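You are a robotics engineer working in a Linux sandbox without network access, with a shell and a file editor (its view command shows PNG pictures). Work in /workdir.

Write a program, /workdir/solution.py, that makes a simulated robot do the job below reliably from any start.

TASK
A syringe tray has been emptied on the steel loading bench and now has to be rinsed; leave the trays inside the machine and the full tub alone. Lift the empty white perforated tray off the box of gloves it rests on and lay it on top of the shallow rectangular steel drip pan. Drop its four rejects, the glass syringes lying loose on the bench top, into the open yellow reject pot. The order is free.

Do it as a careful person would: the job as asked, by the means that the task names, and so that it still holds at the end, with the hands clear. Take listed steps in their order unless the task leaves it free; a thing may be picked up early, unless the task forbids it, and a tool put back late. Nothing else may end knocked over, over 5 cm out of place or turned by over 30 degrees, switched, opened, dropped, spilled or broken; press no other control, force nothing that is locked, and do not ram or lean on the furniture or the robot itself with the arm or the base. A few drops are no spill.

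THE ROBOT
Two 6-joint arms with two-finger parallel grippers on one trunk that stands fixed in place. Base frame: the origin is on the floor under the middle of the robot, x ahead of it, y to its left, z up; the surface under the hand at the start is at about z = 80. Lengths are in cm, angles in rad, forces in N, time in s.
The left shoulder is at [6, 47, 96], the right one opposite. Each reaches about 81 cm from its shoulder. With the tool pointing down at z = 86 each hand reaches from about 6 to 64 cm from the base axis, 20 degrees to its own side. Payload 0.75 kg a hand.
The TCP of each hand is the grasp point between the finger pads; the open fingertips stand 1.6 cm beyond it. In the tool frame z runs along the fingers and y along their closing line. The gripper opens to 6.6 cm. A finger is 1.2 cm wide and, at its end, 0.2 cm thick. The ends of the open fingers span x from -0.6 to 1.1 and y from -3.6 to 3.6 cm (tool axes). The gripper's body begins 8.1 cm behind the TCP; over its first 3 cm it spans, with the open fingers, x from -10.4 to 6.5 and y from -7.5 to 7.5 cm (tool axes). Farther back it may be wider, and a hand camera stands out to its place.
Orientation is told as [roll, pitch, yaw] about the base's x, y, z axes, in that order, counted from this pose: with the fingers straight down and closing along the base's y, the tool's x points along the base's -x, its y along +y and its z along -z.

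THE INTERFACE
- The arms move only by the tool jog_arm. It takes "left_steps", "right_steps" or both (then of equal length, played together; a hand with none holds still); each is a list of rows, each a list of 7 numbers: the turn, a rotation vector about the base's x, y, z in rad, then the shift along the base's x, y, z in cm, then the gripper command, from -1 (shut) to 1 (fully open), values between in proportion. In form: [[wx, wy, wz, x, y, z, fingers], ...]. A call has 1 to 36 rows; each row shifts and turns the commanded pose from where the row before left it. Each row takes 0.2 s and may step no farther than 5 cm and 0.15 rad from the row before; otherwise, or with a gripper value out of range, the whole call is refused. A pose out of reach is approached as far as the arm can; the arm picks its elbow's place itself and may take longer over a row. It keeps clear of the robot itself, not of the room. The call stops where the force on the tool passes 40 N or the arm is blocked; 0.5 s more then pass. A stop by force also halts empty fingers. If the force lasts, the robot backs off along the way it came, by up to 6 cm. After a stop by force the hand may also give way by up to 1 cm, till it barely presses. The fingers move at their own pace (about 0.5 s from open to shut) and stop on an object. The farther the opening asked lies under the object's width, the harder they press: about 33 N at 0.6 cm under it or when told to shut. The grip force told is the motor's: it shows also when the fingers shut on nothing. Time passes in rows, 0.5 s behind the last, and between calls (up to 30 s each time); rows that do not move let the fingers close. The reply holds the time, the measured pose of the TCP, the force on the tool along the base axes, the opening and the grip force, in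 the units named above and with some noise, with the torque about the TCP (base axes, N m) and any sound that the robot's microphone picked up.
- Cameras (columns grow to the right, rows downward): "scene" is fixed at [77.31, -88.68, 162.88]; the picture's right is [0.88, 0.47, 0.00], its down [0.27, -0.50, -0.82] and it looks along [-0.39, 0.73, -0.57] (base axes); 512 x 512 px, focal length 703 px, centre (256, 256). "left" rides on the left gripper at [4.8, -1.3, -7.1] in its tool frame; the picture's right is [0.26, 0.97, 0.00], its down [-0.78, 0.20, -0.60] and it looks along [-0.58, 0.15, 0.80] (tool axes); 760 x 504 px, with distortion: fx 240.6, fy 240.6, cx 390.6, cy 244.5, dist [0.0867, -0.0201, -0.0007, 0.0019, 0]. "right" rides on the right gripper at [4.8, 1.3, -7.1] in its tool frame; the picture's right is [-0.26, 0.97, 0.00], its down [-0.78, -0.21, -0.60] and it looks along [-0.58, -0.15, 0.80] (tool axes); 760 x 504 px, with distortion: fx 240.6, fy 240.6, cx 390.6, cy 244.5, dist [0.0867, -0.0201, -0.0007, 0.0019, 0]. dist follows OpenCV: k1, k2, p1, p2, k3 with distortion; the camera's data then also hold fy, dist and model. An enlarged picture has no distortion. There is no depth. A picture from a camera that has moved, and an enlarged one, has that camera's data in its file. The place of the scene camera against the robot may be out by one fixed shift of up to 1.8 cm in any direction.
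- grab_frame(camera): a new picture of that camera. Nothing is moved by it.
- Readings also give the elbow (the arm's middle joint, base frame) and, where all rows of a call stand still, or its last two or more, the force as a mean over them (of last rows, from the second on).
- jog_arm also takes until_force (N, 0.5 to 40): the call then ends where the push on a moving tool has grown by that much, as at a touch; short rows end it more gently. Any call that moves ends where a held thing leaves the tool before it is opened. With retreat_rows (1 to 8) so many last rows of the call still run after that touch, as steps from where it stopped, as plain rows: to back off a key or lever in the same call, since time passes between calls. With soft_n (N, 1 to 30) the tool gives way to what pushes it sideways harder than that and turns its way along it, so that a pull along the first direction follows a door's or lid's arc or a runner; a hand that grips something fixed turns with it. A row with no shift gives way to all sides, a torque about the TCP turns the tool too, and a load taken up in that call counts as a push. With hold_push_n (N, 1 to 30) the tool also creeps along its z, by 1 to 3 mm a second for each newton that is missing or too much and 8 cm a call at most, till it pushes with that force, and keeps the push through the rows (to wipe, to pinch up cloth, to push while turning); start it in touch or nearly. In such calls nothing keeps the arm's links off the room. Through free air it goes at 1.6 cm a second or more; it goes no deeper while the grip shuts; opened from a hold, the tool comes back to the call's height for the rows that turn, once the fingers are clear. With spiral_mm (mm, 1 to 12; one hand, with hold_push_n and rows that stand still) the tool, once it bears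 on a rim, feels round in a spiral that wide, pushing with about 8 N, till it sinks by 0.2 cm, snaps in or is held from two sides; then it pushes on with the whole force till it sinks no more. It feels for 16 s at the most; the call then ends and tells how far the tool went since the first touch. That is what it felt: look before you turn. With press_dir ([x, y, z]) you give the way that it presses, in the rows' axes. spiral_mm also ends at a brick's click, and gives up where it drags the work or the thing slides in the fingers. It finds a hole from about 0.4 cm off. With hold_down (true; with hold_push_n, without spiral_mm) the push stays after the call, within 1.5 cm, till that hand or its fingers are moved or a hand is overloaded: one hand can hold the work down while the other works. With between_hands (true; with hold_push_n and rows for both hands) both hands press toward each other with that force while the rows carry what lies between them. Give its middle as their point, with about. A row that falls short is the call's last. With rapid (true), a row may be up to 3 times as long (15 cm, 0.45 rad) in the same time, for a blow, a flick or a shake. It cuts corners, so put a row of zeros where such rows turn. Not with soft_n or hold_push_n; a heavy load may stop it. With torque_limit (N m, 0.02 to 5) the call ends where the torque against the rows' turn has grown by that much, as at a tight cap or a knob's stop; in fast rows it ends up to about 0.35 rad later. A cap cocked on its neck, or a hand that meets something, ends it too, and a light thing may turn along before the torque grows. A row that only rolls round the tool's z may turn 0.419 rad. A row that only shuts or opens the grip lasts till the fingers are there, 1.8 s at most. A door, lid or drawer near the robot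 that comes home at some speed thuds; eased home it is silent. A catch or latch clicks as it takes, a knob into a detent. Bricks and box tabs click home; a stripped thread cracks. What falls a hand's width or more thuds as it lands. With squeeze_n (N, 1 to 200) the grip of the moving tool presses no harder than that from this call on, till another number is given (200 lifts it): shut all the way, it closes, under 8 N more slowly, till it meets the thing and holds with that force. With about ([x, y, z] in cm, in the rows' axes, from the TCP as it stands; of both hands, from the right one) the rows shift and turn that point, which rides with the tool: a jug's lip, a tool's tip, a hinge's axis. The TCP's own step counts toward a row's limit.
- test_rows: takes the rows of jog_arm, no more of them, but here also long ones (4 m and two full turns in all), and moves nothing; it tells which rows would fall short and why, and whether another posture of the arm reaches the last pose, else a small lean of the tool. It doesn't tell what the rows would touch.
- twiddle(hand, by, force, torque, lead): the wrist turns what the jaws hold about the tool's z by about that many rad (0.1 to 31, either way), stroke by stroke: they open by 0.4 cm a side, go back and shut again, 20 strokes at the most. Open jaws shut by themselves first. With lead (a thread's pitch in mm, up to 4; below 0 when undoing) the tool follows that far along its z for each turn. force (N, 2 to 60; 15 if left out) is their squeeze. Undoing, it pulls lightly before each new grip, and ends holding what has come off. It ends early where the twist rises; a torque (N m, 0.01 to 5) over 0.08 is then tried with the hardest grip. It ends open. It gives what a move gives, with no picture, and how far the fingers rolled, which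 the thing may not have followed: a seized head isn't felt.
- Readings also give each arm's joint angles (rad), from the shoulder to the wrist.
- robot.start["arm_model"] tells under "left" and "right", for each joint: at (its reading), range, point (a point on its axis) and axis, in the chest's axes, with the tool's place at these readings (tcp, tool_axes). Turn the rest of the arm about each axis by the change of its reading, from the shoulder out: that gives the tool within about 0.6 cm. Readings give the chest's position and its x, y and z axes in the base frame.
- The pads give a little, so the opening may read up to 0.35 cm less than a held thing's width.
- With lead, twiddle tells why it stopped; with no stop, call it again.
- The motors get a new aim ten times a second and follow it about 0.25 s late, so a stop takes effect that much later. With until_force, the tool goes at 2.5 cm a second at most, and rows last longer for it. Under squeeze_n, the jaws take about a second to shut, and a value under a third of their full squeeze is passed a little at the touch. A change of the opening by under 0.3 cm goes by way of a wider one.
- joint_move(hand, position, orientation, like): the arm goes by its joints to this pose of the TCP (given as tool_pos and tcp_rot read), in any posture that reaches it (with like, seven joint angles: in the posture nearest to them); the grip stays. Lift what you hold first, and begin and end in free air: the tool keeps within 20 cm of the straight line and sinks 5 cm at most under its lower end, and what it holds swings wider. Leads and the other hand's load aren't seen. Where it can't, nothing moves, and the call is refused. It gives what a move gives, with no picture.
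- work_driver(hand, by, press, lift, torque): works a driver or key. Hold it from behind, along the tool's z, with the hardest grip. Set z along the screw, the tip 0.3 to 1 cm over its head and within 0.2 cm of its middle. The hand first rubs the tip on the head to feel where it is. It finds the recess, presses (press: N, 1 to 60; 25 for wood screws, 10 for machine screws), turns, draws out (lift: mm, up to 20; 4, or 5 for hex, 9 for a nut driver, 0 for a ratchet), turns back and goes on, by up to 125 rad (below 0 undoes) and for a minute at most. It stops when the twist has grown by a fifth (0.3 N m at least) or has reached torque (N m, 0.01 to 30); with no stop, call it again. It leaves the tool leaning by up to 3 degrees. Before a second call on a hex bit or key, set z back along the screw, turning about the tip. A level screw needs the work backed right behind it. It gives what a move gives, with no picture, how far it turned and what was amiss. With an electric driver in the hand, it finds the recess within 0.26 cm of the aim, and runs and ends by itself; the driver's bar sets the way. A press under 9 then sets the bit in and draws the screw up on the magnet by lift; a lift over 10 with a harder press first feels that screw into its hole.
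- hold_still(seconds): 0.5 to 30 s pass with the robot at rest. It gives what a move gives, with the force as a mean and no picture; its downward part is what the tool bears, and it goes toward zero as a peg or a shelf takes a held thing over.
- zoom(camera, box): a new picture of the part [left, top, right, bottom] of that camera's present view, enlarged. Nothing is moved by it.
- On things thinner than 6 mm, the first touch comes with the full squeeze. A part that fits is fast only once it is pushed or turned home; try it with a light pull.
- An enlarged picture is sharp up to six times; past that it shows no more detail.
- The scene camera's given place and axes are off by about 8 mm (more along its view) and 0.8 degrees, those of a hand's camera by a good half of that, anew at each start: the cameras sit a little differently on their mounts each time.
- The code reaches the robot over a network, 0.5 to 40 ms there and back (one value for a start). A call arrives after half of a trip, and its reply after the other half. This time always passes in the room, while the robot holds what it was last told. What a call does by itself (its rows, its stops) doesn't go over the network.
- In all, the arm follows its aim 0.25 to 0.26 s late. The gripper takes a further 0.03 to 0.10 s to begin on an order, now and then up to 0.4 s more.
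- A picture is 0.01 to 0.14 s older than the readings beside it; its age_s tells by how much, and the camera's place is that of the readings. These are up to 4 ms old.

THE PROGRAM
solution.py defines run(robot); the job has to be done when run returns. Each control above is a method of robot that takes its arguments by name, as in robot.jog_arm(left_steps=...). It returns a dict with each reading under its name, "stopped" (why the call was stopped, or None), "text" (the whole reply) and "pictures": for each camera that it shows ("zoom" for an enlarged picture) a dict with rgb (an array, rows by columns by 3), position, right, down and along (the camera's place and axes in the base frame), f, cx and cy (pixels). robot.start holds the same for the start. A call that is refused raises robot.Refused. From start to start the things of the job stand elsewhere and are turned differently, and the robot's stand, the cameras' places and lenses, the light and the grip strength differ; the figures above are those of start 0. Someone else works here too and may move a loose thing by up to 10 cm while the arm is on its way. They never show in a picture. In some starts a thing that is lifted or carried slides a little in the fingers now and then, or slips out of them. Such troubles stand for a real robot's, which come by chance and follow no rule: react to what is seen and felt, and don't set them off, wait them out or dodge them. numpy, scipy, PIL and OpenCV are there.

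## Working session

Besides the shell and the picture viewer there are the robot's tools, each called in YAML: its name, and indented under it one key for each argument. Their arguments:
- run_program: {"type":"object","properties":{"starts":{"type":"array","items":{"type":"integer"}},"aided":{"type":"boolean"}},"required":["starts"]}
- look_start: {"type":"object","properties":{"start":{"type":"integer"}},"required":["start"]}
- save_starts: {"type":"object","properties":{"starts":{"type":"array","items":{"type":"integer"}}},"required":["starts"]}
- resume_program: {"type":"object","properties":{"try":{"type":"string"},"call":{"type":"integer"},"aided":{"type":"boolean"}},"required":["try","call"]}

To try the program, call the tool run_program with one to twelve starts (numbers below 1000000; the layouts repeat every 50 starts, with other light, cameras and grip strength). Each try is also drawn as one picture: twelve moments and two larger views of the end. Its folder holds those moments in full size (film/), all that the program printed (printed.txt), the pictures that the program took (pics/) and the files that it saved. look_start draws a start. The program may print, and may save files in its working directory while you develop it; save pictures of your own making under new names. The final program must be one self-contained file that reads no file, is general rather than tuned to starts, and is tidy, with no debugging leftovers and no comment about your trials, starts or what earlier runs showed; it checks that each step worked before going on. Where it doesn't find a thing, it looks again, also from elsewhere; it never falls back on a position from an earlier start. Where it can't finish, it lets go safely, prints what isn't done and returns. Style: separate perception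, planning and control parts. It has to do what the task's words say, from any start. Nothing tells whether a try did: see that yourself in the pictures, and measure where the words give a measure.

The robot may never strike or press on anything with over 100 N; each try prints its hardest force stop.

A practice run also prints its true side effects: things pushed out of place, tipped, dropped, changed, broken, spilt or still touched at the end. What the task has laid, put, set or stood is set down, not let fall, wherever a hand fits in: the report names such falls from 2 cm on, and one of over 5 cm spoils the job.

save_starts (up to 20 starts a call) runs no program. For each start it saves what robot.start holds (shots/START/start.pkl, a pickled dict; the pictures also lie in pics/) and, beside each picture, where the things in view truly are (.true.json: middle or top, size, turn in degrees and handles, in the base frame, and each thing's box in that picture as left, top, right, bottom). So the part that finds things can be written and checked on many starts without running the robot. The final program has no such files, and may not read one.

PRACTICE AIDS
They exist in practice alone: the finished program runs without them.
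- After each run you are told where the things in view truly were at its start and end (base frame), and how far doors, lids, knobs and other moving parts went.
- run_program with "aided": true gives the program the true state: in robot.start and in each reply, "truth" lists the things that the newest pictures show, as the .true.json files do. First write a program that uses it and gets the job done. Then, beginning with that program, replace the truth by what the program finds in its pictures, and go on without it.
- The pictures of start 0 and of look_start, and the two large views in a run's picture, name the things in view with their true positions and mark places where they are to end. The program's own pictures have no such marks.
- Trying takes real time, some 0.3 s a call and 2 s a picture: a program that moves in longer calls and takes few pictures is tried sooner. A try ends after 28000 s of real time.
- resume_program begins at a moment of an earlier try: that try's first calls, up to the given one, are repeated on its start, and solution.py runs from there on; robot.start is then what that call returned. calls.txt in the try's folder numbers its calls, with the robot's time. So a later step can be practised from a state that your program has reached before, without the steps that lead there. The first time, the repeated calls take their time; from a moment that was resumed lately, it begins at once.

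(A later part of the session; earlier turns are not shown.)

View /workdir/dev/m.png

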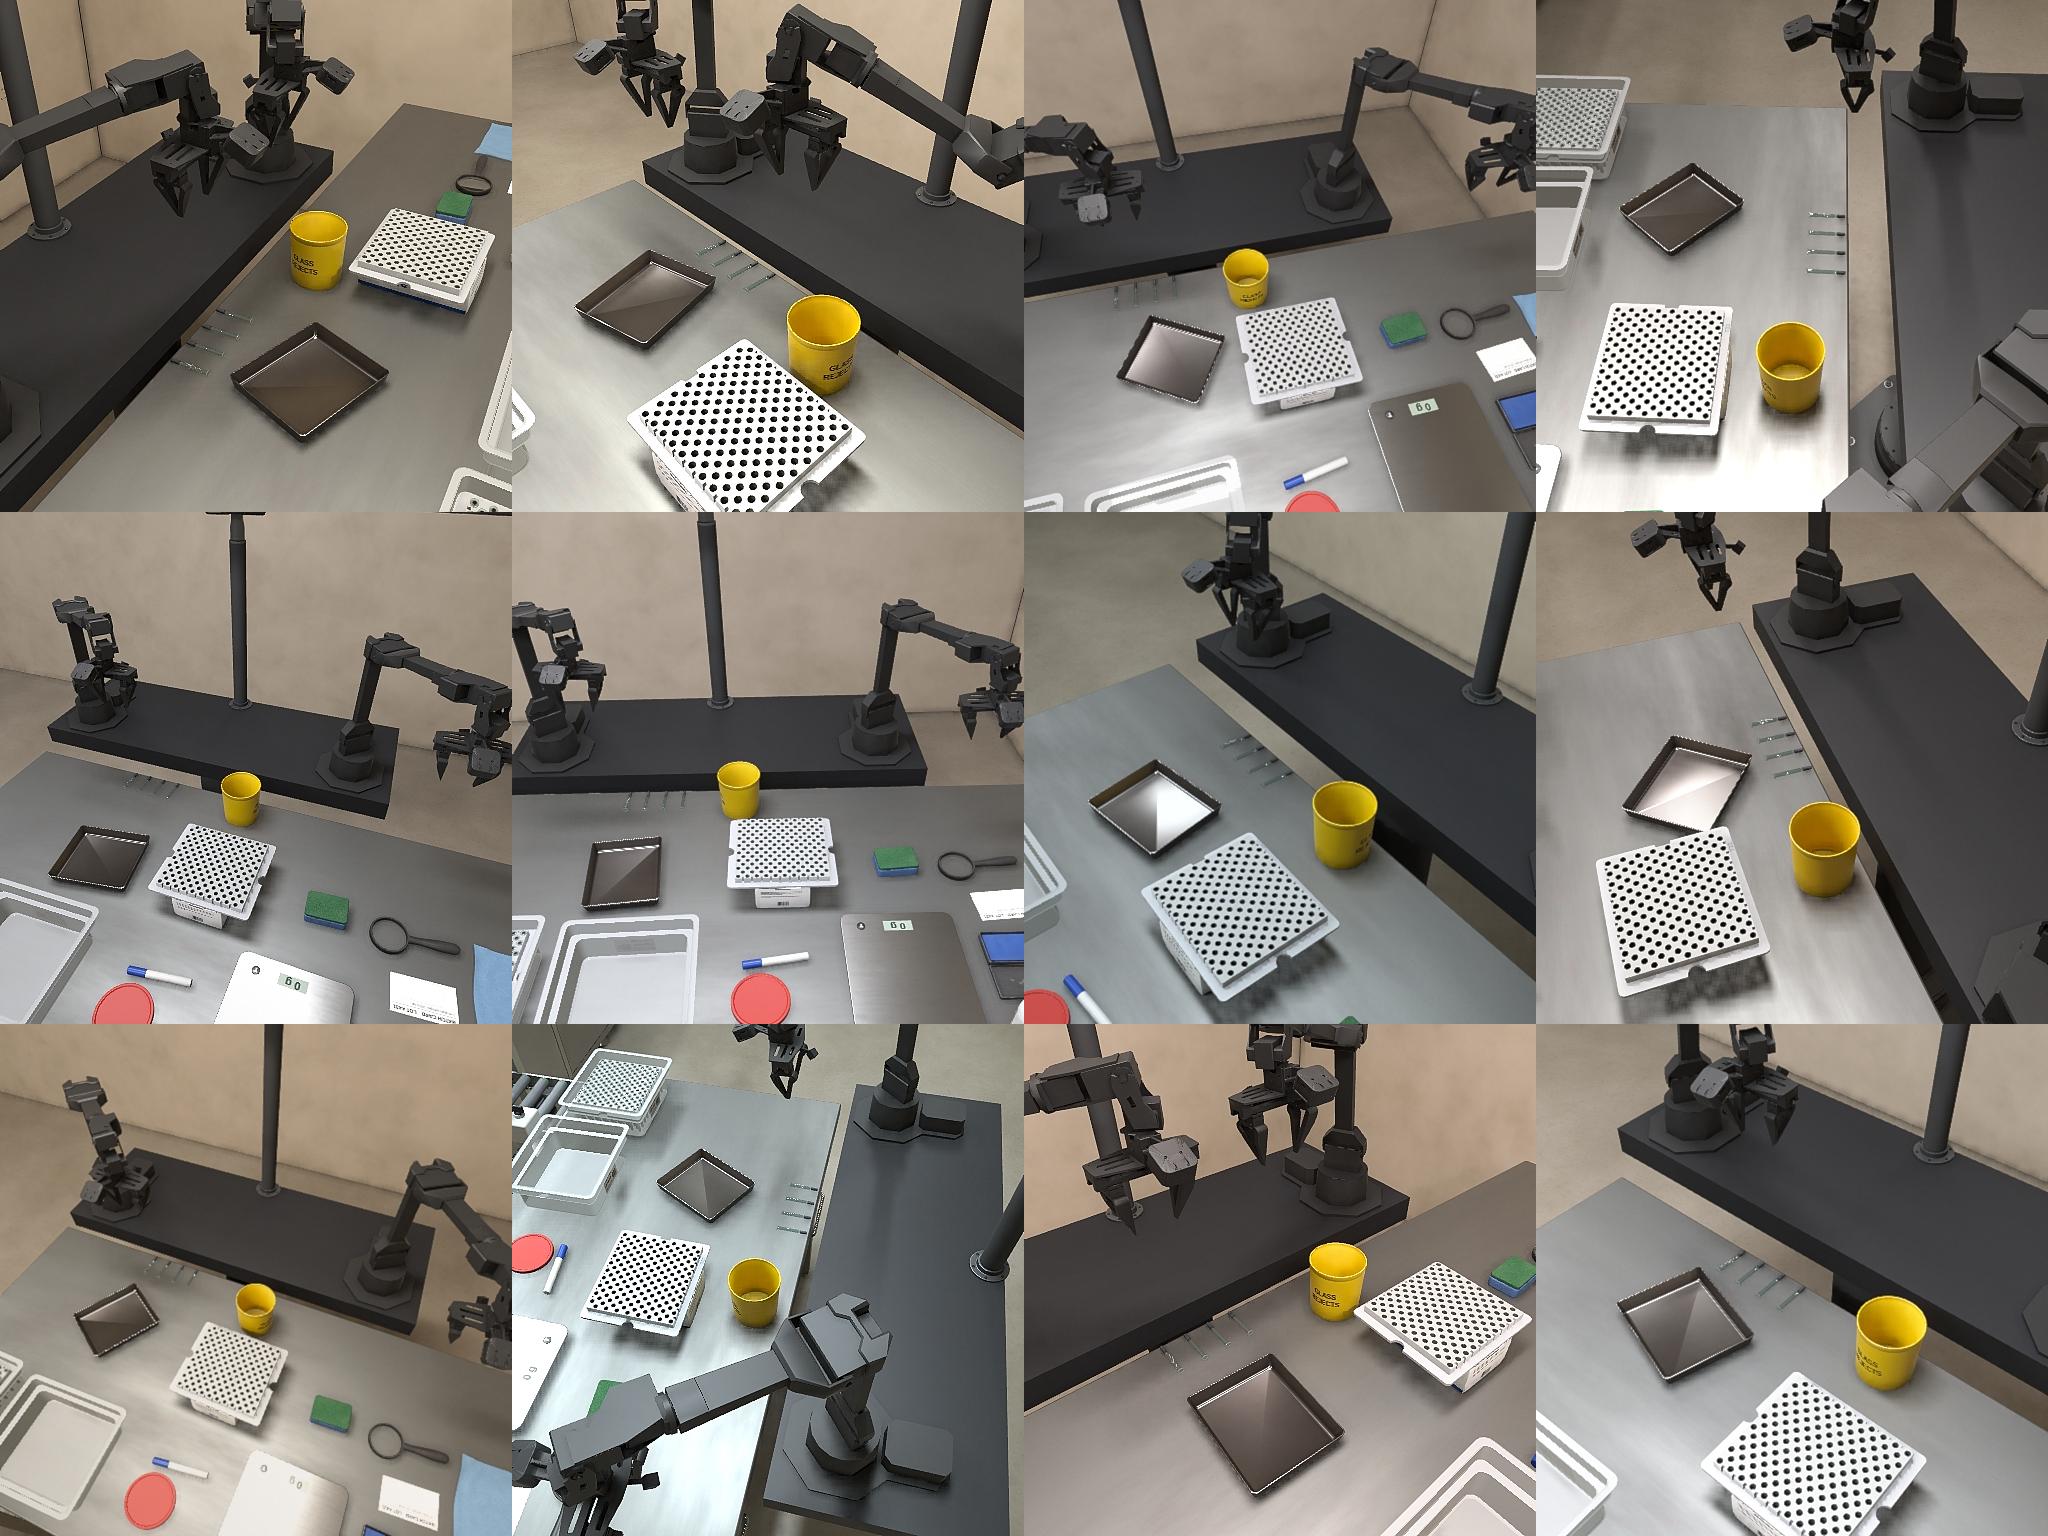

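```bash
cd /workdir; cat > solution.py <<'E'
import numpy as np, pickle
def run(robot):
    s=robot.start
    print([k for k in s])
    print(dir(robot))
    T=s['truth']
    print(T)
    p=s['pictures']['scene']
    def proj(X):
        d=np.array(X)-p['position']
        return np.array([p['cx']+p['f']*d@p['right']/(d@p['along']),p['cy']+p['f']*d@p['down']/(d@p['along'])])
    th=T['things'] if isinstance(T,dict) else T
    for t in th:
        if t['name'] in('empty syringe tray','steel drip pan','reject pot','cracked sample syringe'):
            u=proj(t['centre']); h={'e':90,'s':90,'r':50,'c':45}[t['name'][0]]
            b=[int(max(0,u[0]-h)),int(max(0,u[1]-h)),int(min(511,u[0]+h)),int(min(511,u[1]+h))]
            r=robot.zoom(camera='scene',box=b)
            print(b,{k:(v if k!='rgb' else v.shape) for k,v in r['pictures']['zoom'].items()})
            print(r['text'])
    for h in ['left','right']:
        u=proj(s[h+'_tool_pos']); 
        b=[int(max(0,u[0]-90)),int(max(0,u[1]-130)),int(min(511,u[0]+90)),int(min(511,u[1]+50))]
        try: r=robot.zoom(camera='scene',box=b)
        except robot.Refused as e: print(e)
    r=robot.zoom(camera='right',box=[300,40,520,200])
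    print({k:(v if k!='rgb' else v.shape) for k,v in r['pictures']['zoom'].items()})
    r=robot.jog_arm(right_steps=[[0,0,0,0,0,-4,1]]*4)
    print(r['text'], r['pictures'].keys(), [k for k in r])
    r=robot.grab_frame(camera='right')
    print(r['text'], r['pictures'].keys())
    r=robot.test_rows(right_steps=[[0,0,0,50,0,0,1],[0,0,0,30,0,0,1]])
    print(r)
    r=robot.jog_arm(right_steps=[[0,0,0,0,0,0,-1]]*2)
    print(r['text'])
    r=robot.grab_frame(camera='right')
E
```

```text
(no output)
```

run_program:
  starts: [0]
  aided: true

```text
start 0: the program ran to its end; ended at 3 s after 12 calls; force stops 0; side effects: none; picture: runs/004_start0/film.png
truly, at the start (base frame, cm): empty syringe tray middle [52.0, 23.0, 87.5], turned -90.0 degrees; steel drip pan middle [44.8, -12.3, 81.4], turned -110.0 degrees; sound sample syringe middle [25.9, -3.0, 80.5], turned -90.0 degrees; reject pot middle [33.5, 15.3, 85.9], turned -10.0 degrees; sound sample syringe middle [25.9, -8.0, 80.5], turned -90.0 degrees; sound sample syringe middle [25.9, -13.0, 80.5], turned -90.0 degrees; cracked sample syringe middle [25.9, -18.0, 80.5], turned -90.0 degrees; tip cap middle [22.5, -13.0, 80.4], turned -90.0 degrees; tip cap middle [22.5, -8.0, 80.4], turned -90.0 degrees; tip cap middle [22.5, -18.0, 80.4], turned -90.0 degrees; tip cap middle [22.5, -3.0, 80.4], turned -90.0 degrees; box of nitrile gloves middle [52.0, 23.0, 83.3], turned 0.0 degrees
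truly, at the end (base frame, cm): empty syringe tray middle [52.0, 23.0, 87.5], turned -90.0 degrees; steel drip pan middle [44.8, -12.3, 81.4], turned -110.0 degrees; sound sample syringe middle [25.9, -3.0, 80.5], turned -90.0 degrees; reject pot middle [33.5, 15.3, 85.9], turned -10.0 degrees; sound sample syringe middle [25.9, -8.0, 80.5], turned -90.0 degrees; sound sample syringe middle [25.9, -13.0, 80.5], turned -90.0 degrees; cracked sample syringe middle [25.9, -18.0, 80.5], turned -90.0 degrees; tip cap middle [22.5, -13.0, 80.4], turned -90.0 degrees; tip cap middle [22.5, -8.0, 80.4], turned -90.0 degrees; tip cap middle [22.5, -18.0, 80.4], turned -90.0 degrees; tip cap middle [22.5, -3.0, 80.4], turned -90.0 degrees; right bench drawer middle [37.8, -19.8, 67.3], slid to 0.0 (shut 0.0, open 34.0); box of nitrile gloves middle [52.0, 23.0, 83.3], turned 0.0 degrees
truly, parts that move: right bench drawer slides from 0 (shut) to 340 (open) mm: 0 at the start, 0 to 0 on the way, 0 at the end
8, -12.3, 81.4], 'size': [20.0, 17.0, 2.8], 'yaw': -110.0, 'tilt': 0, 'foot_top_z': [80.0, 82.8]}, {'name': 'sound sample syringe', 'centre': [25.9, -3.0, 80.5], 'size': [1.2, 1.1, 6.6], 'yaw': -90.0, 'tilt': 92, 'foot_top_z': [79.8, 81.1]}, {'name': 'reject pot', 'centre': [33.5, 15.3, 85.9], 'size': [10.8, 10.8, 11.7], 'yaw': -10.0, 'tilt': 0, 'foot_top_z': [80.0, 91.7]}, {'name': 'sound sample syringe', 'centre': [25.9, -8.0, 80.5], 'size': [1.2, 1.1, 6.6], 'yaw': -90.0, 'tilt': 92, 'foot_top_z': [79.8, 81.1]}, {'name': 'sound sample syringe', 'centre': [25.9, -13.0, 80.5], 'size': [1.2, 1.1, 6.6], 'yaw': -90.0, 'tilt': 92, 'foot_top_z': [79.8, 81.1]}, {'name': 'cracked sample syringe', 'centre': [25.9, -18.0, 80.5], 'size': [1.2, 1.1, 6.6], 'yaw': -90.0, 'tilt':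 92, 'foot_top_z': [79.8, 81.1]}, {'name': 'tip cap', 'centre': [22.5, -13.0, 80.4], 'size': [0.7, 0.7, 1.7], 'yaw': -90.0, 'tilt': 91, 'foot_top_z': [80.0, 80.8]}, {'name': 'tip cap', 'centre': [22.5, -8.0, 80.4], 'size': [0.7, 0.7, 1.7], 'yaw': -90.0, 'tilt': 91, 'foot_top_z': [80.0, 80.8]}, {'name': 'tip cap', 'centre': [22.5, -18.0, 80.4], 'size': [0.7, 0.7, 1.7], 'yaw': -90.0, 'tilt': 91, 'foot_top_z': [80.0, 80.8]}, {'name': 'tip cap', 'centre': [22.5, -3.0, 80.4], 'size': [0.7, 0.7, 1.7], 'yaw': -90.0, 'tilt': 91, 'foot_top_z': [80.0, 80.8]}, {'name': 'right bench drawer', 'centre': [37.8, -19.8, 67.3], 'handles': [[20.8, -19.8, 69.0]], 'moves': 'slides', 'axis': [-1.0, 0.0, 0.0], 'now': 0.0, 'shut_open': [0.0, 34.0]}, {'name': 'box of nitrile gloves', 'centre': [52.0, 23.0, 83.3], 'size': [21.5, 12.2, 6.6], 'yaw': 0.0, 'tilt': 0, 'foot_top_z': [80.0, 86.6]}], 'pictures': {}}
clock: 3.2
left_tool_pos: [27.6, 8.99, 112.42]
left_tcp_rot: [0.01, 0.007, 0.0]
left_wrist_force: [-1.0, 1.2, -0.8]
left_mean force: [-0.9, 1.67, -0.77]
left_ft_torque: [0.3, 0.19, 0.04]
left_gripper_width: 6.6
left_grasp_force: 0.0
left_joint angles: [1.054, 0.346, 0.0, 0.88, 0.0, 1.93, 1.052]
left_elbow: [13.62, 33.3, 122.12]
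right_tool_pos: [25.87, -13.08, 94.74]
right_tcp_rot: [0.0, 0.002, 0.0]
right_wrist_force: [2.4, 5.4, 6.9]
right_mean force: [2.52, 3.65, 5.61]
right_ft_torque: [-0.39, 0.12, 0.03]
right_gripper_width: 0.0
right_grasp_force: 26.1
right_joint angles: [1.04, 0.171, 0.0, 1.733, 0.002, 1.239, 1.04]
right_elbow: [11.79, -37.51, 124.59]
right joints allow a turn about the tool's z of: [1.92, -4.014]
chest position: [0.01, -0.01, 96.01]
chest axes: [[1.0, 0.0, 0.0], [0.0, 1.0, 0.0], [0.0, 0.0, 1.0]]
```

```bash
cd /workdir/runs/004_start0; ls -R . | head -60; cut -c1-600 printed.txt | head -120; cat calls.txt
```

```text
.:
calls.txt
film
film.png
pics
printed.txt
solution.py

./film:
00_0s.png
01_0s.png
02_0s.png
03_0s.png
04_0s.png
05_0s.png
06_3s.png
07_3s.png
08_3s.png
09_3s.png
10_3s.png
11_3s.png

./pics:
000_left.json
000_left.png
000_right.json
000_right.png
000_scene.json
000_scene.png
001_zoom.json
001_zoom.png
002_zoom.json
002_zoom.png
003_zoom.json
003_zoom.png
004_zoom.json
004_zoom.png
005_zoom.json
005_zoom.png
006_zoom.json
006_zoom.png
007_zoom.json
007_zoom.png
009_right.json
009_right.png
012_right.json
012_right.png
['stopped', 'text', 'clock', 'left_tool_pos', 'left_tcp_rot', 'left_wrist_force', 'left_ft_torque', 'left_gripper_width', 'left_grasp_force', 'left_joint angles', 'left_elbow', 'right_tool_pos', 'right_tcp_rot', 'right_wrist_force', 'right_ft_torque', 'right_gripper_width', 'right_grasp_force', 'right_joint angles', 'right_elbow', 'chest position', 'chest axes', 'truth', 'pictures', 'arm_model']
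['Refused', '__class__', '__delattr__', '__dict__', '__dir__', '__doc__', '__eq__', '__firstlineno__', '__format__', '__ge__', '__getattr__', '__getattribute__', '__getstate__', '__gt__', '__hash__', '__init__', '__init_subclass__', '__le__', '__lt__', '__module__', '__ne__', '__new__', '__reduce__', '__reduce_ex__', '__repr__', '__setattr__', '__sizeof__', '__static_attributes__', '__str__', '__subclasshook__', '__weakref__', '_answer', '_n', 'start']
[{'name': 'empty syringe tray', 'centre': [52.0, 23.0, 87.5], 'size': [24.0, 21.2, 1.9], 'yaw': -90.0, 'tilt': 0, 'foot_top_z': [86.6, 88.5]}, {'name': 'steel drip pan', 'centre': [44.8, -12.3, 81.4], 'size': [20.0, 17.0, 2.8], 'yaw': -110.0, 'tilt': 0, 'foot_top_z': [80.0, 82.8]}, {'name': 'sound sample syringe', 'centre': [25.9, -3.0, 80.5], 'size': [1.2, 1.1, 6.6], 'yaw': -90.0, 'tilt': 92, 'foot_top_z': [79.8, 81.1]}, {'name': 'reject pot', 'centre': [33.5, 15.3, 85.9], 'size': [10.8, 10.8, 11.7], 'yaw': -10.0, 'tilt': 0, 'foot_top_z': [80.0, 91.7]}, {'name': 'sound sample syringe', 'centr
[326, 163, 506, 343] {'position': array([ 77.31, -88.68, 162.88]), 'right': array([0.881 , 0.4731, 0.    ]), 'down': array([ 0.268 , -0.499 , -0.8241]), 'along': array([-0.3899,  0.7261, -0.5664]), 'f': 2000.7, 'cx': -199.1, 'cy': 264.5, 'age_s': 0.041, 'rgb': (512, 512, 3)}
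2.84 times; it has an f, cx and cy of its own
[212, 291, 392, 471] {'position': array([ 77.31, -88.68, 162.88]), 'right': array([0.881 , 0.4731, 0.    ]), 'down': array([ 0.268 , -0.499 , -0.8241]), 'along': array([-0.3899,  0.7261, -0.5664]), 'f': 2000.7, 'cx': 125.2, 'cy': -99.6, 'age_s': 0.025, 'rgb': (512, 512, 3)}
2.84 times; it has an f, cx and cy of its own
[260, 205, 360, 305] {'position': array([ 77.31, -88.68, 162.88]), 'right': array([0.881 , 0.4731, 0.    ]), 'down': array([ 0.268 , -0.499 , -0.8241]), 'along': array([-0.3899,  0.7261, -0.5664]), 'f': 3601.2, 'cx': -20.5, 'cy': 261.1, 'age_s': 0.042, 'rgb': (512, 512, 3)}
5.12 times; it has an f, cx and cy of its own
[140, 323, 230, 413] {'position': array([ 77.31, -88.68, 162.88]), 'right': array([0.881 , 0.4731, 0.    ]), 'down': array([ 0.268 , -0.499 , -0.8241]), 'along': array([-0.3899,  0.7261, -0.5664]), 'f': 4001.3, 'cx': 659.9, 'cy': -381.2, 'age_s': 0.025, 'rgb': (512, 512, 3)}
5.69 times; it has an f, cx and cy of its own
{'position': array([ 21.22, -11.76, 117.43]), 'right': array([ 0.2548,  0.9669, -0.0113]), 'down': array([ 0.7803, -0.1987,  0.593 ]), 'along': array([ 0.5712, -0.16  , -0.8051]), 'f': 801.8, 'cx': 319.3, 'cy': 648.8, 'age_s': 0.026, 'rgb': (505, 760, 3)}
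clock: 1.8
left_tool_pos: [27.6, 9.0, 112.41]
left_tcp_rot: [0.012, 0.007, 0.0]
left_wrist_force: [-1.5, 2.7, -1.1]
left_ft_torque: [0.31, 0.2, -0.04]
left_gripper_width: 6.6
left_grasp_force: 0.0
left_joint angles: [1.054, 0.346, 0.0, 0.88, 0.0, 1.93, 1.052]
left_elbow: [13.62, 33.3, 122.12]
right_tool_pos: [25.92, -13.08, 95.11]
right_tcp_rot: [0.001, -0.002, 0.0]
right_wrist_force: [3.8, 1.8, 6.5]
right_ft_torque: [-0.24, 0.19, 0.03]
right_gripper_width: 6.58
right_grasp_force: 0.0
right_joint angles: [1.04, 0.166, 0.0, 1.726, 0.0, 1.246, 1.038]
right_elbow: [11.5, -37.58, 124.27]
right joints allow a turn about the tool's z of: [1.92, -4.014]
chest position: [0.01, -0.01, 96.01]
chest axes: [[1.0, 0.0, 0.0], [0.0, 1.0, 0.0], [0.0, 0.0, 1.0]] dict_keys([]) ['stopped', 'text', 'clock', 'left_tool_pos', 'left_tcp_rot', 'left_wrist_force', 'left_ft_torque', 'left_gripper_width', 'left_grasp_force', 'left_joint angles', 'left_elbow', 'right_tool_pos', 'right_tcp_rot', 'right_wrist_force', 'right_ft_torque', 'right_gripper_width', 'right_grasp_force', 'right_joint angles', 'right_elbow', "right joints allow a turn about the tool's z of", 'chest position', 'chest axes', 'truth', 'pictures']
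taken dict_keys(['right'])
{'stopped': None, 'text': 'right hand would fall short: row 1, 2 (row 1: the arm is stretched; short by 23.2 cm and 0.0 rad; no clear posture reaches the last pose from here)', 'right hand would fall short': 'row 1, 2 (row 1: the arm is stretched; short by 23.2 cm and 0.0 rad; no clear posture reaches the last pose from here)', 'truth': [{'name': 'empty syringe tray', 'centre': [52.0, 23.0, 87.5], 'size': [24.0, 21.2, 1.9], 'yaw': -90.0, 'tilt': 0, 'foot_top_z': [86.6, 88.5]}, {'name': 'steel drip pan', 'centre': [44.8, -12.3, 81.4], 'size': [20.0, 17.0, 2.8], 'yaw': -110.0, 'tilt': 0, 'foot_t
clock: 3.2
left_tool_pos: [27.6, 8.99, 112.42]
left_tcp_rot: [0.01, 0.007, 0.0]
left_wrist_force: [-1.0, 1.2, -0.8]
left_mean force: [-0.9, 1.67, -0.77]
left_ft_torque: [0.3, 0.19, 0.04]
left_gripper_width: 6.6
left_grasp_force: 0.0
left_joint angles: [1.054, 0.346, 0.0, 0.88, 0.0, 1.93, 1.052]
left_elbow: [13.62, 33.3, 122.12]
right_tool_pos: [25.87, -13.08, 94.74]
right_tcp_rot: [0.0, 0.002, 0.0]
right_wrist_force: [2.4, 5.4, 6.9]
right_mean force: [2.52, 3.65, 5.61]
right_ft_torque: [-0.39, 0.12, 0.03]
right_gripper_width: 0.0
right_grasp_force: 26.1
right_joint angles: [1.04, 0.171, 0.0, 1.733, 0.002, 1.239, 1.04]
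right_elbow: [11.79, -37.51, 124.59]
right joints allow a turn about the tool's z of: [1.92, -4.014]
chest position: [0.01, -0.01, 96.01]
chest axes: [[1.0, 0.0, 0.0], [0.0, 1.0, 0.0], [0.0, 0.0, 1.0]]
1 0.1 s zoom
2 0.1 s zoom
3 0.2 s zoom
4 0.2 s zoom
5 0.3 s zoom
6 0.3 s zoom
7 0.4 s zoom
8 1.8 s jog_arm
9 1.8 s grab_frame
10 1.9 s test_rows
11 3.2 s jog_arm
12 3.2 s grab_frame
```

```bash
cd /workdir; cat > dev/mont.py <<'E'
import sys,cv2,numpy as np
def mont(files,out,cols=3,w=None):
    ims=[cv2.imread(f) if isinstance(f,str) else f for f in files]
    if w: ims=[cv2.resize(i,(w,int(i.shape[0]*w/i.shape[1])),interpolation=cv2.INTER_AREA) for i in ims]
    H=max(i.shape[0] for i in ims);W=max(i.shape[1] for i in ims)
    rows=(len(ims)+cols-1)//cols
    o=np.zeros((rows*H,cols*W,3),np.uint8)
    for k,i in enumerate(ims):
        o[k//cols*H:k//cols*H+i.shape[0],k%cols*W:k%cols*W+i.shape[1]]=i
        if isinstance(files[k],str): cv2.putText(o,files[k].split('/')[-1][:-4],(k%cols*W+3,k//cols*H+14),0,.5,(0,255,0),1)
    cv2.imwrite(out,o)
if __name__=='__main__':
    mont(sys.argv[3:],'/workdir/dev/m.png',int(sys.argv[1]),int(sys.argv[2]) or None)
E
cd runs/004_start0/pics; python3 /workdir/dev/mont.py 3 0 00[1-6]_zoom.png; cp /workdir/dev/m.png /workdir/dev/m2.png;  python3 /workdir/dev/mont.py 2 0 007_zoom.png 009_right.png 012_right.png
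```

```text
(no output)
```

View /workdir/dev/m2.png

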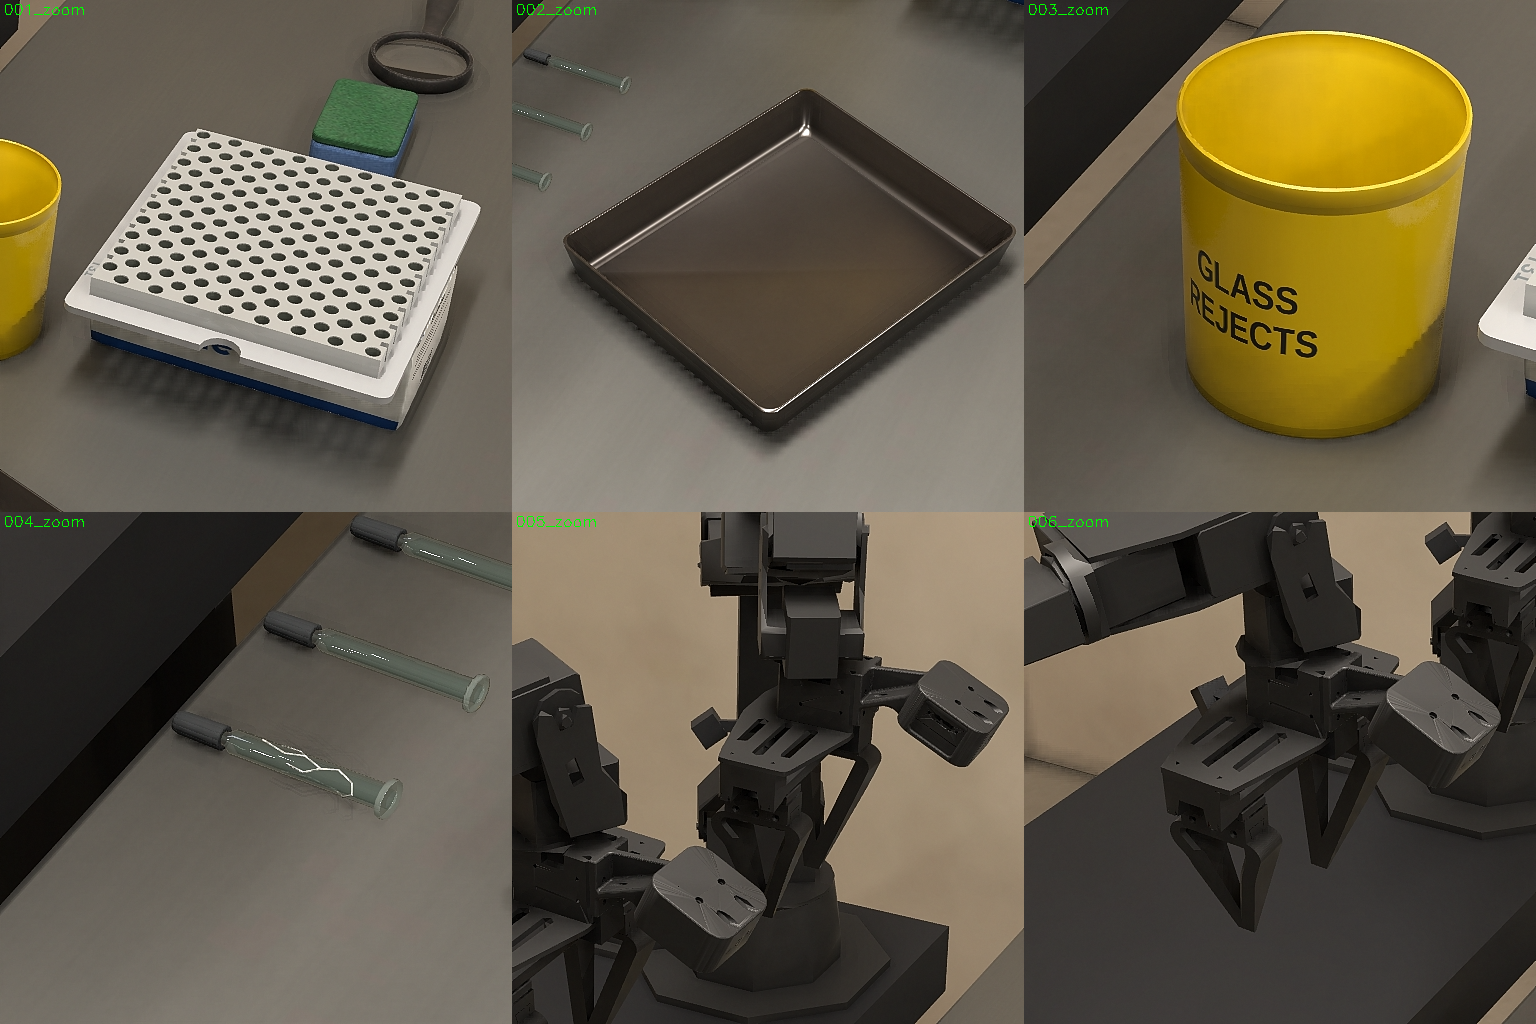

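View /workdir/dev/m.png

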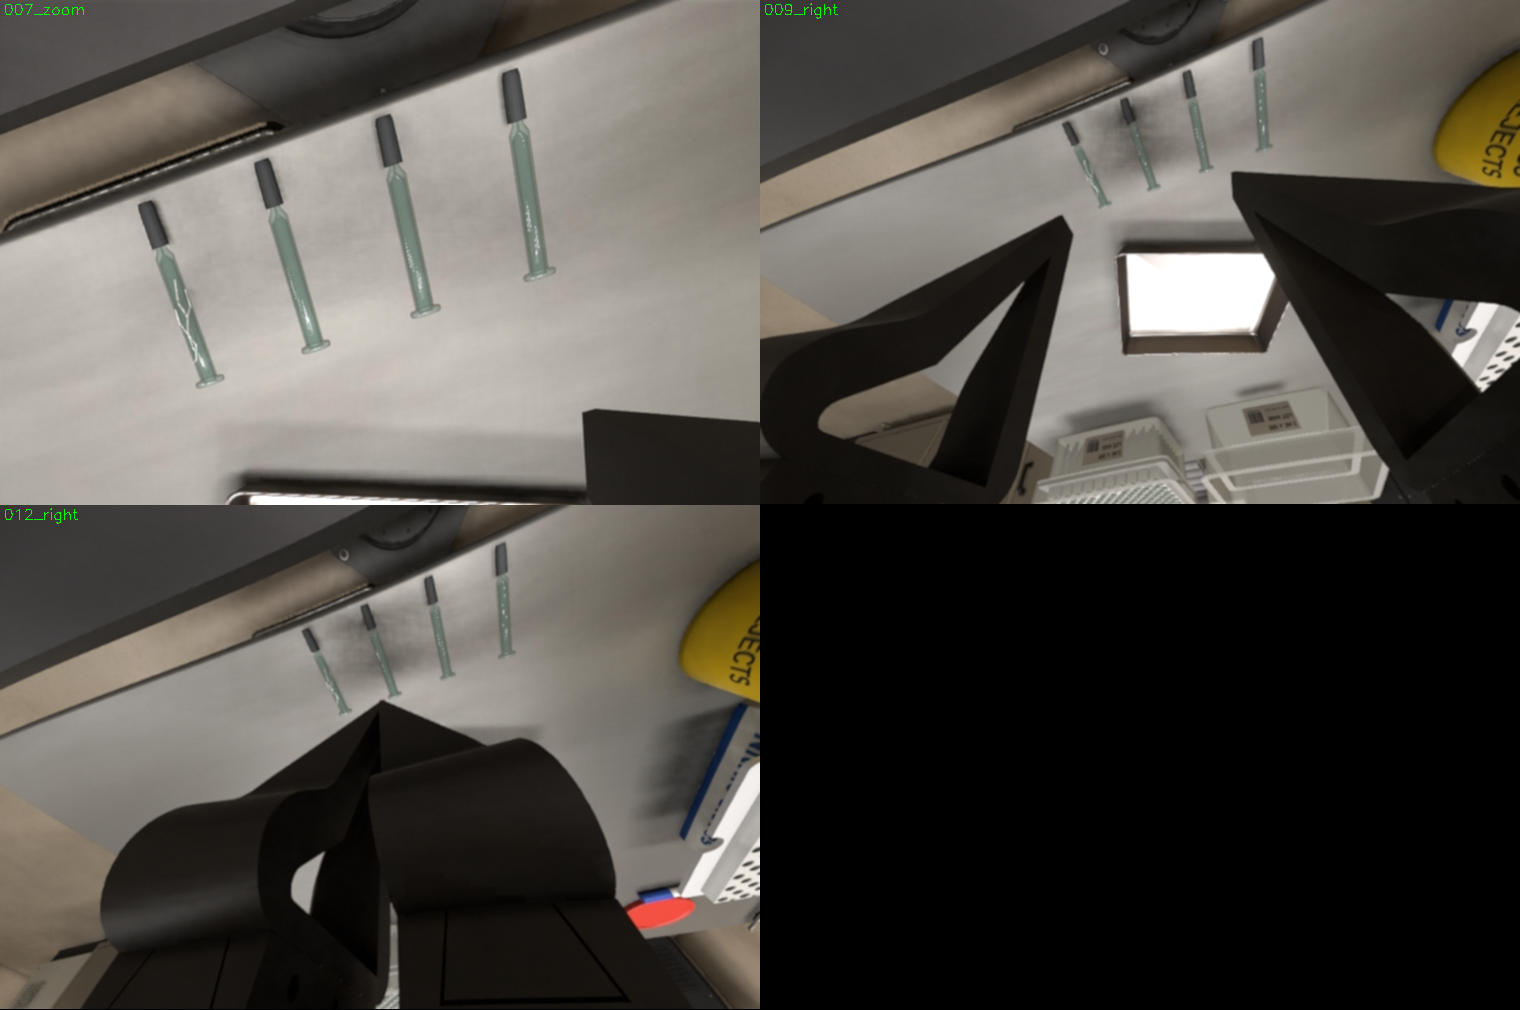

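```bash
cd /workdir; cat > dev/lib0.py <<'E'
import numpy as np, pickle, cv2
from scipy.spatial.transform import Rotation as Rot
np.set_printoptions(precision=3,suppress=True,linewidth=160)
R0=np.diag([-1.,1,-1])
def unit(v): v=np.asarray(v,float); return v/np.linalg.norm(v)
def rv(w): return Rot.from_rotvec(np.asarray(w,float)).as_matrix()
def logR(R): return Rot.from_matrix(R).as_rotvec()
def rpy2R(r): return Rot.from_euler('xyz',r).as_matrix()@R0
def R2rpy(R): return Rot.from_matrix(R@R0).as_euler('xyz')
def aim(az,dip,roll=0.):
    """tool z at azimuth az, dip below horizontal (deg); roll 0: closing line level, tool x down/back"""
    az,dip,roll=np.radians([az,dip,roll])
    return rv([0,0,az])@rv([0,-(np.pi/2-dip),0])@R0@rv([0,0,roll])
LOG=[]
class Arm:
    def __init__(s,robot,hand):
        s.robot=robot;s.h=hand;s.take(robot.start);s.cp=s.p.copy();s.cR=s.R.copy();s.g=1. if s.w>6 else -1.
    def take(s,r):
        s.r=r;h=s.h
        s.p=np.array(r[h+'_tool_pos']);s.R=rpy2R(r[h+'_tcp_rot']);s.w=r[h+'_gripper_width'];s.F=np.array(r[h+'_wrist_force']);s.q=np.array(r[h+'_joint angles']);s.T=np.array(r[h+'_ft_torque'])
        s.gf=r[h+'_grasp_force']
    def jog(s,rows,**k):
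        r=s.robot.jog_arm(**{s.h+'_steps':[[float(x) for x in a] for a in rows]},**k);s.take(r)
        for a in rows:
            s.cp=s.cp+np.array(a[3:6]);s.cR=rv(a[:3])@s.cR
        s.g=rows[-1][6]
        if r['stopped']: print('STOP',r['stopped']); s.cp=s.p.copy();s.cR=s.R.copy()
        return r
    def go(s,p=None,R=None,g=None,v=3.,w=.12,hold=1,**k):
        p=s.cp if p is None else np.array(p,float);R=s.cR if R is None else R;g=s.g if g is None else g
        d=p-s.cp;a=logR(R@s.cR.T)
        n=int(max(1,np.ceil(np.linalg.norm(d)/v),np.ceil(np.linalg.norm(a)/w)))
        rows=[[*(a/n),*(d/n),g]]*n+[[0,0,0,0,0,0,g]]*hold
        while rows:
            r=s.jog(rows[:36],**k);rows=rows[36:]
            if r['stopped']:break
        return r
    def show(s,t=''):
        print(t,s.h,'t',s.r['clock'],'p',s.p,'p-c',s.p-s.cp,'rot-c',np.degrees(logR(s.R@s.cR.T)).round(1),'F',s.F,'T',s.T,'w',s.w,'gf',s.gf,'q',s.q)
    def pic(s,tag=''):
        r=s.robot.grab_frame(camera=s.h)
        LOG.append(dict(tag=tag,hand=s.h,pic=r['pictures'][s.h],p=s.p,R=s.R,q=s.q,w=s.w,truth=r.get('truth'),cp=s.cp.copy(),cR=s.cR.copy()))
        return r
def thing(r,name):
    return [t for t in r['truth'] if name in t['name']]
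def proj(p,X):
    d=np.array(X)-p['position']
    return np.array([p['cx']+p['f']*d@p['right']/(d@p['along']),p['cy']+p['f']*d@p['down']/(d@p['along'])])
def scene_zoom(robot,X,h):
    u=proj(robot.start['pictures']['scene'],X)
    u=np.clip(u,h,511-h)
    return robot.zoom(camera='scene',box=[int(u[0]-h),int(u[1]-h),int(u[0]+h),int(u[1]+h)])
def dump(robot):
    pickle.dump(dict(log=LOG,model=robot.start.get('arm_model')),open('log.pkl','wb'))
E
cat > dev/e1.py <<'E'
def run(robot):
    L=Arm(robot,'left');Rr=Arm(robot,'right')
    c=np.array(thing(robot.start,'empty syringe')[0]['centre'])
    Rr.go([25,-35,112],aim(0,90));Rr.show('park')
    for k in range(3):
        Rr.go();Rr.show('zero')
    for k in range(6):
        Rr.go(Rr.cp+[0,.2,0]);Rr.show('y+.2')
    for k in range(6):
        Rr.go(Rr.cp+[0,0,.2]);Rr.show('z+.2')
    for k in range(6):
        Rr.go(Rr.cp+[0,0,-.2]);Rr.show('z-.2')
    L.go([30,25,112])
    poses=[(c+[-6,0,18],aim(0,90)),(c+[-12,0,14],aim(0,90)),(c+[-8,0,10],aim(0,110)),(c+[0,6,16],aim(-90,90)),(c+[-3,8,16],aim(-45,70)),
       (c+[-12,14,12],aim(-48,45)),(c+[-12,14,12],aim(-48,45,90)),(c+[-14,16,6],aim(-48,25,90)),(c+[-14,16,6],aim(-48,25,0)),(c+[-14,16,6],aim(-48,25,-90))]
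    for p,R in poses:
        L.go(p,R,hold=2);L.show();L.pic()
        if len(LOG) in(3,): 
            robot.zoom(camera='left',box=[230,0,560,220])
        if len(LOG)>6: scene_zoom(robot,p+[-3,3,0],90)
    dump(robot)
E
cat dev/lib0.py dev/e1.py > solution.py
```

```text
(no output)
```

run_program:
  starts: [2]
  aided: true

```text
start 2: the program ran to its end; ended at 52 s after 48 calls; force stops 0; side effects: none; picture: runs/005_start2/film.png
truly, at the start (base frame, cm): empty syringe tray middle [52.0, 23.0, 87.5], turned -90.0 degrees; steel drip pan middle [45.9, -4.8, 81.4], turned 60.0 degrees; sound sample syringe middle [25.9, -3.0, 80.5], turned -90.0 degrees; reject pot middle [31.3, 15.6, 85.9], turned 94.0 degrees; sound sample syringe middle [25.9, -8.0, 80.5], turned -90.0 degrees; sound sample syringe middle [25.9, -13.0, 80.5], turned -90.0 degrees; cracked sample syringe middle [25.9, -18.0, 80.5], turned -90.0 degrees; tip cap middle [22.5, -8.0, 80.4], turned -90.0 degrees; tip cap middle [22.5, -13.0, 80.4], turned -90.0 degrees; tip cap middle [22.5, -3.0, 80.4], turned -90.0 degrees; tip cap middle [22.5, -18.0, 80.4], turned -90.0 degrees; magnifying glass middle [51.5, 69.5, 80.9], turned -85.0 degrees; sponge middle [51.0, 50.0, 81.6]; batch card middle [63.0, 72.0, 80.0], turned -86.0 degrees; wiping cloth middle [57.8, 91.8, 80.1]
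truly, at the end (base frame, cm): empty syringe tray middle [52.0, 23.0, 87.5], turned -90.0 degrees; steel drip pan middle [45.9, -4.8, 81.4], turned 60.0 degrees; sound sample syringe middle [25.9, -3.0, 80.5], turned -90.0 degrees; reject pot middle [31.3, 15.6, 85.9], turned 94.0 degrees; sound sample syringe middle [25.9, -8.0, 80.5], turned -90.0 degrees; sound sample syringe middle [25.9, -13.0, 80.5], turned -90.0 degrees; cracked sample syringe middle [25.9, -18.0, 80.5], turned -90.0 degrees; box of nitrile gloves middle [52.0, 23.0, 83.3], turned 0.0 degrees; sponge middle [51.0, 50.0, 81.6]; tare button middle [69.4, 39.2, 81.9], slid to -0.0 (shut 0.0, open 0.2); tip cap middle [22.5, -18.0, 80.4], turned -90.0 degrees; tip cap middle [22.5, -13.0, 80.4], turned -90.0 degrees; magnifying glass middle [51.5, 69.5, 80.9], turned -85.0 degrees; tip cap middle [22.5, -8.0, 80.4], turned -90.0 degrees; felt marker middle [76.5, 21.6, 80.8], turned 8.0 degrees; tip cap middle [22.5, -3.0, 80.4], turned -90.0 degrees
truly, parts that move: tare button slides from 0 (shut) to 2 (open) mm: -0 at the start, -0 to -0 on the way, -0 at the end
8  0.602]
z-.2 right t 20.3 p [ 24.93 -33.92 113.15] p-c [-0.07 -0.12  0.75] rot-c [ 0.8 -0.4 -0.1] F [3.6 2.6 8.2] T [-0.2   0.28  0.03] w 6.6 gf 0.0 q [ 0.599 -0.407  0.     1.735  0.009  1.801  0.602]
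z-.2 right t 21.2 p [ 24.93 -33.94 112.96] p-c [-0.07 -0.14  0.76] rot-c [ 0.7 -0.3 -0.1] F [3.8 4.2 8.7] T [-0.22  0.29 -0.03] w 6.6 gf 0.0 q [ 0.597 -0.405  0.     1.74   0.009  1.796  0.6  ]
z-.2 right t 22.1 p [ 24.98 -33.92 112.64] p-c [-0.02 -0.12  0.64] rot-c [ 0.7 -0.2 -0.1] F [3.9 5.6 8. ] T [-0.24  0.23 -0.04] w 6.6 gf 0.0 q [ 0.597 -0.407  0.     1.751  0.009  1.787  0.599]
 left t 28.2 p [ 45.72  22.81 105.63] p-c [-0.28 -0.19  0.13] rot-c [ 1.1  0.1 -0.1] F [-21.   12.3 -11.5] T [-0.3  -0.24 -0.02] w 6.58 gf 0.0 q [ 0.553  0.394  0.     1.035 -0.016  1.724  0.548]
 left t 29.8 p [ 40.01  22.92 100.57] p-c [ 0.01 -0.08 -0.93] rot-c [ 2.   1.2 -0. ] F [ 17.2 -10.8   5.1] T [ 0.18  0.33 -0.04] w 6.58 gf 0.0 q [ 0.625  0.229  0.     1.452 -0.016  1.497  0.623]
 left t 31.4 p [43.73 22.99 97.62] p-c [-0.27 -0.01  0.12] rot-c [ 1.3 -0.1 -0.4] F [-22.7  11.2  -6.9] T [-0.15 -0.37  0.02] w 6.58 gf 0.0 q [0.503 0.555 0.    1.08  0.15  1.822 0.513]
 left t 35.2 p [ 51.94  28.86 101.91] p-c [-0.06 -0.14 -1.59] rot-c [0.2 1.8 0.1] F [12.2 -5.6  0.2] T [0.09 0.   0.02] w 6.58 gf 0.1 q [ 0.372  0.524  0.     0.951  0.009  1.698 -1.196]
 left t 37.8 p [ 49.09  30.86 102.49] p-c [ 0.09 -0.14 -1.01] rot-c [ 0.7  1.1 -0.2] F [18.5 -6.3  5.4] T [ 0.24  0.34 -0.13] w 6.58 gf 0.0 q [ 0.29   0.155  0.     1.525  0.171  1.182 -0.541]
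 left t 39.5 p [39.98 36.93 99.26] p-c [-0.02 -0.07 -0.24] rot-c [0.  0.8 0.1] F [14.6 -0.5  2. ] T [-0.06  0.26 -0.31] w 6.58 gf 0.0 q [-0.016 -0.272  0.     2.29   0.871  0.768 -1.389]
 left t 43.3 p [39.67 36.97 99.36] p-c [-0.33 -0.03 -0.14] rot-c [-0.9  1.3 -0.5] F [ 0.6 -0.8 -3. ] T [ 0.16 -0.12  0.1 ] w 6.58 gf 0.1 q [-0.031 -0.274  0.     2.293  0.887  0.796 -2.978]
 left t 44.1 p [39.68 37.04 99.26] p-c [ 1.68 -1.96  5.76] rot-c [12.8 13.1 -1.2] F [ 9.  -0.5  3.2] T [-0.01  0.16 -0.24] w 6.58 gf 0.1 q [-0.049 -0.274  0.     2.313  0.951  0.794 -3.056]
 left t 48.0 p [39.73 37.08 99.59] p-c [ 1.73 -1.92  6.09] rot-c [ -5.    5.2 -16. ] F [3.3 0.1 4.8] T [ 0.36 -0.05  0.21] w 6.58 gf 0.0 q [-0.257 -0.061  0.     2.306  1.321  1.213 -2.037]
 left t 51.8 p [39.77 37.15 99.05] p-c [ 1.77 -1.85  5.55] rot-c [-13.  -10.4   0.7] F [12.1  5.3 -7.7] T [-0.14 -0.19 -0.31] w 6.58 gf 0.0 q [-0.227 -0.079  0.     2.601  1.915  1.159 -0.967]
```

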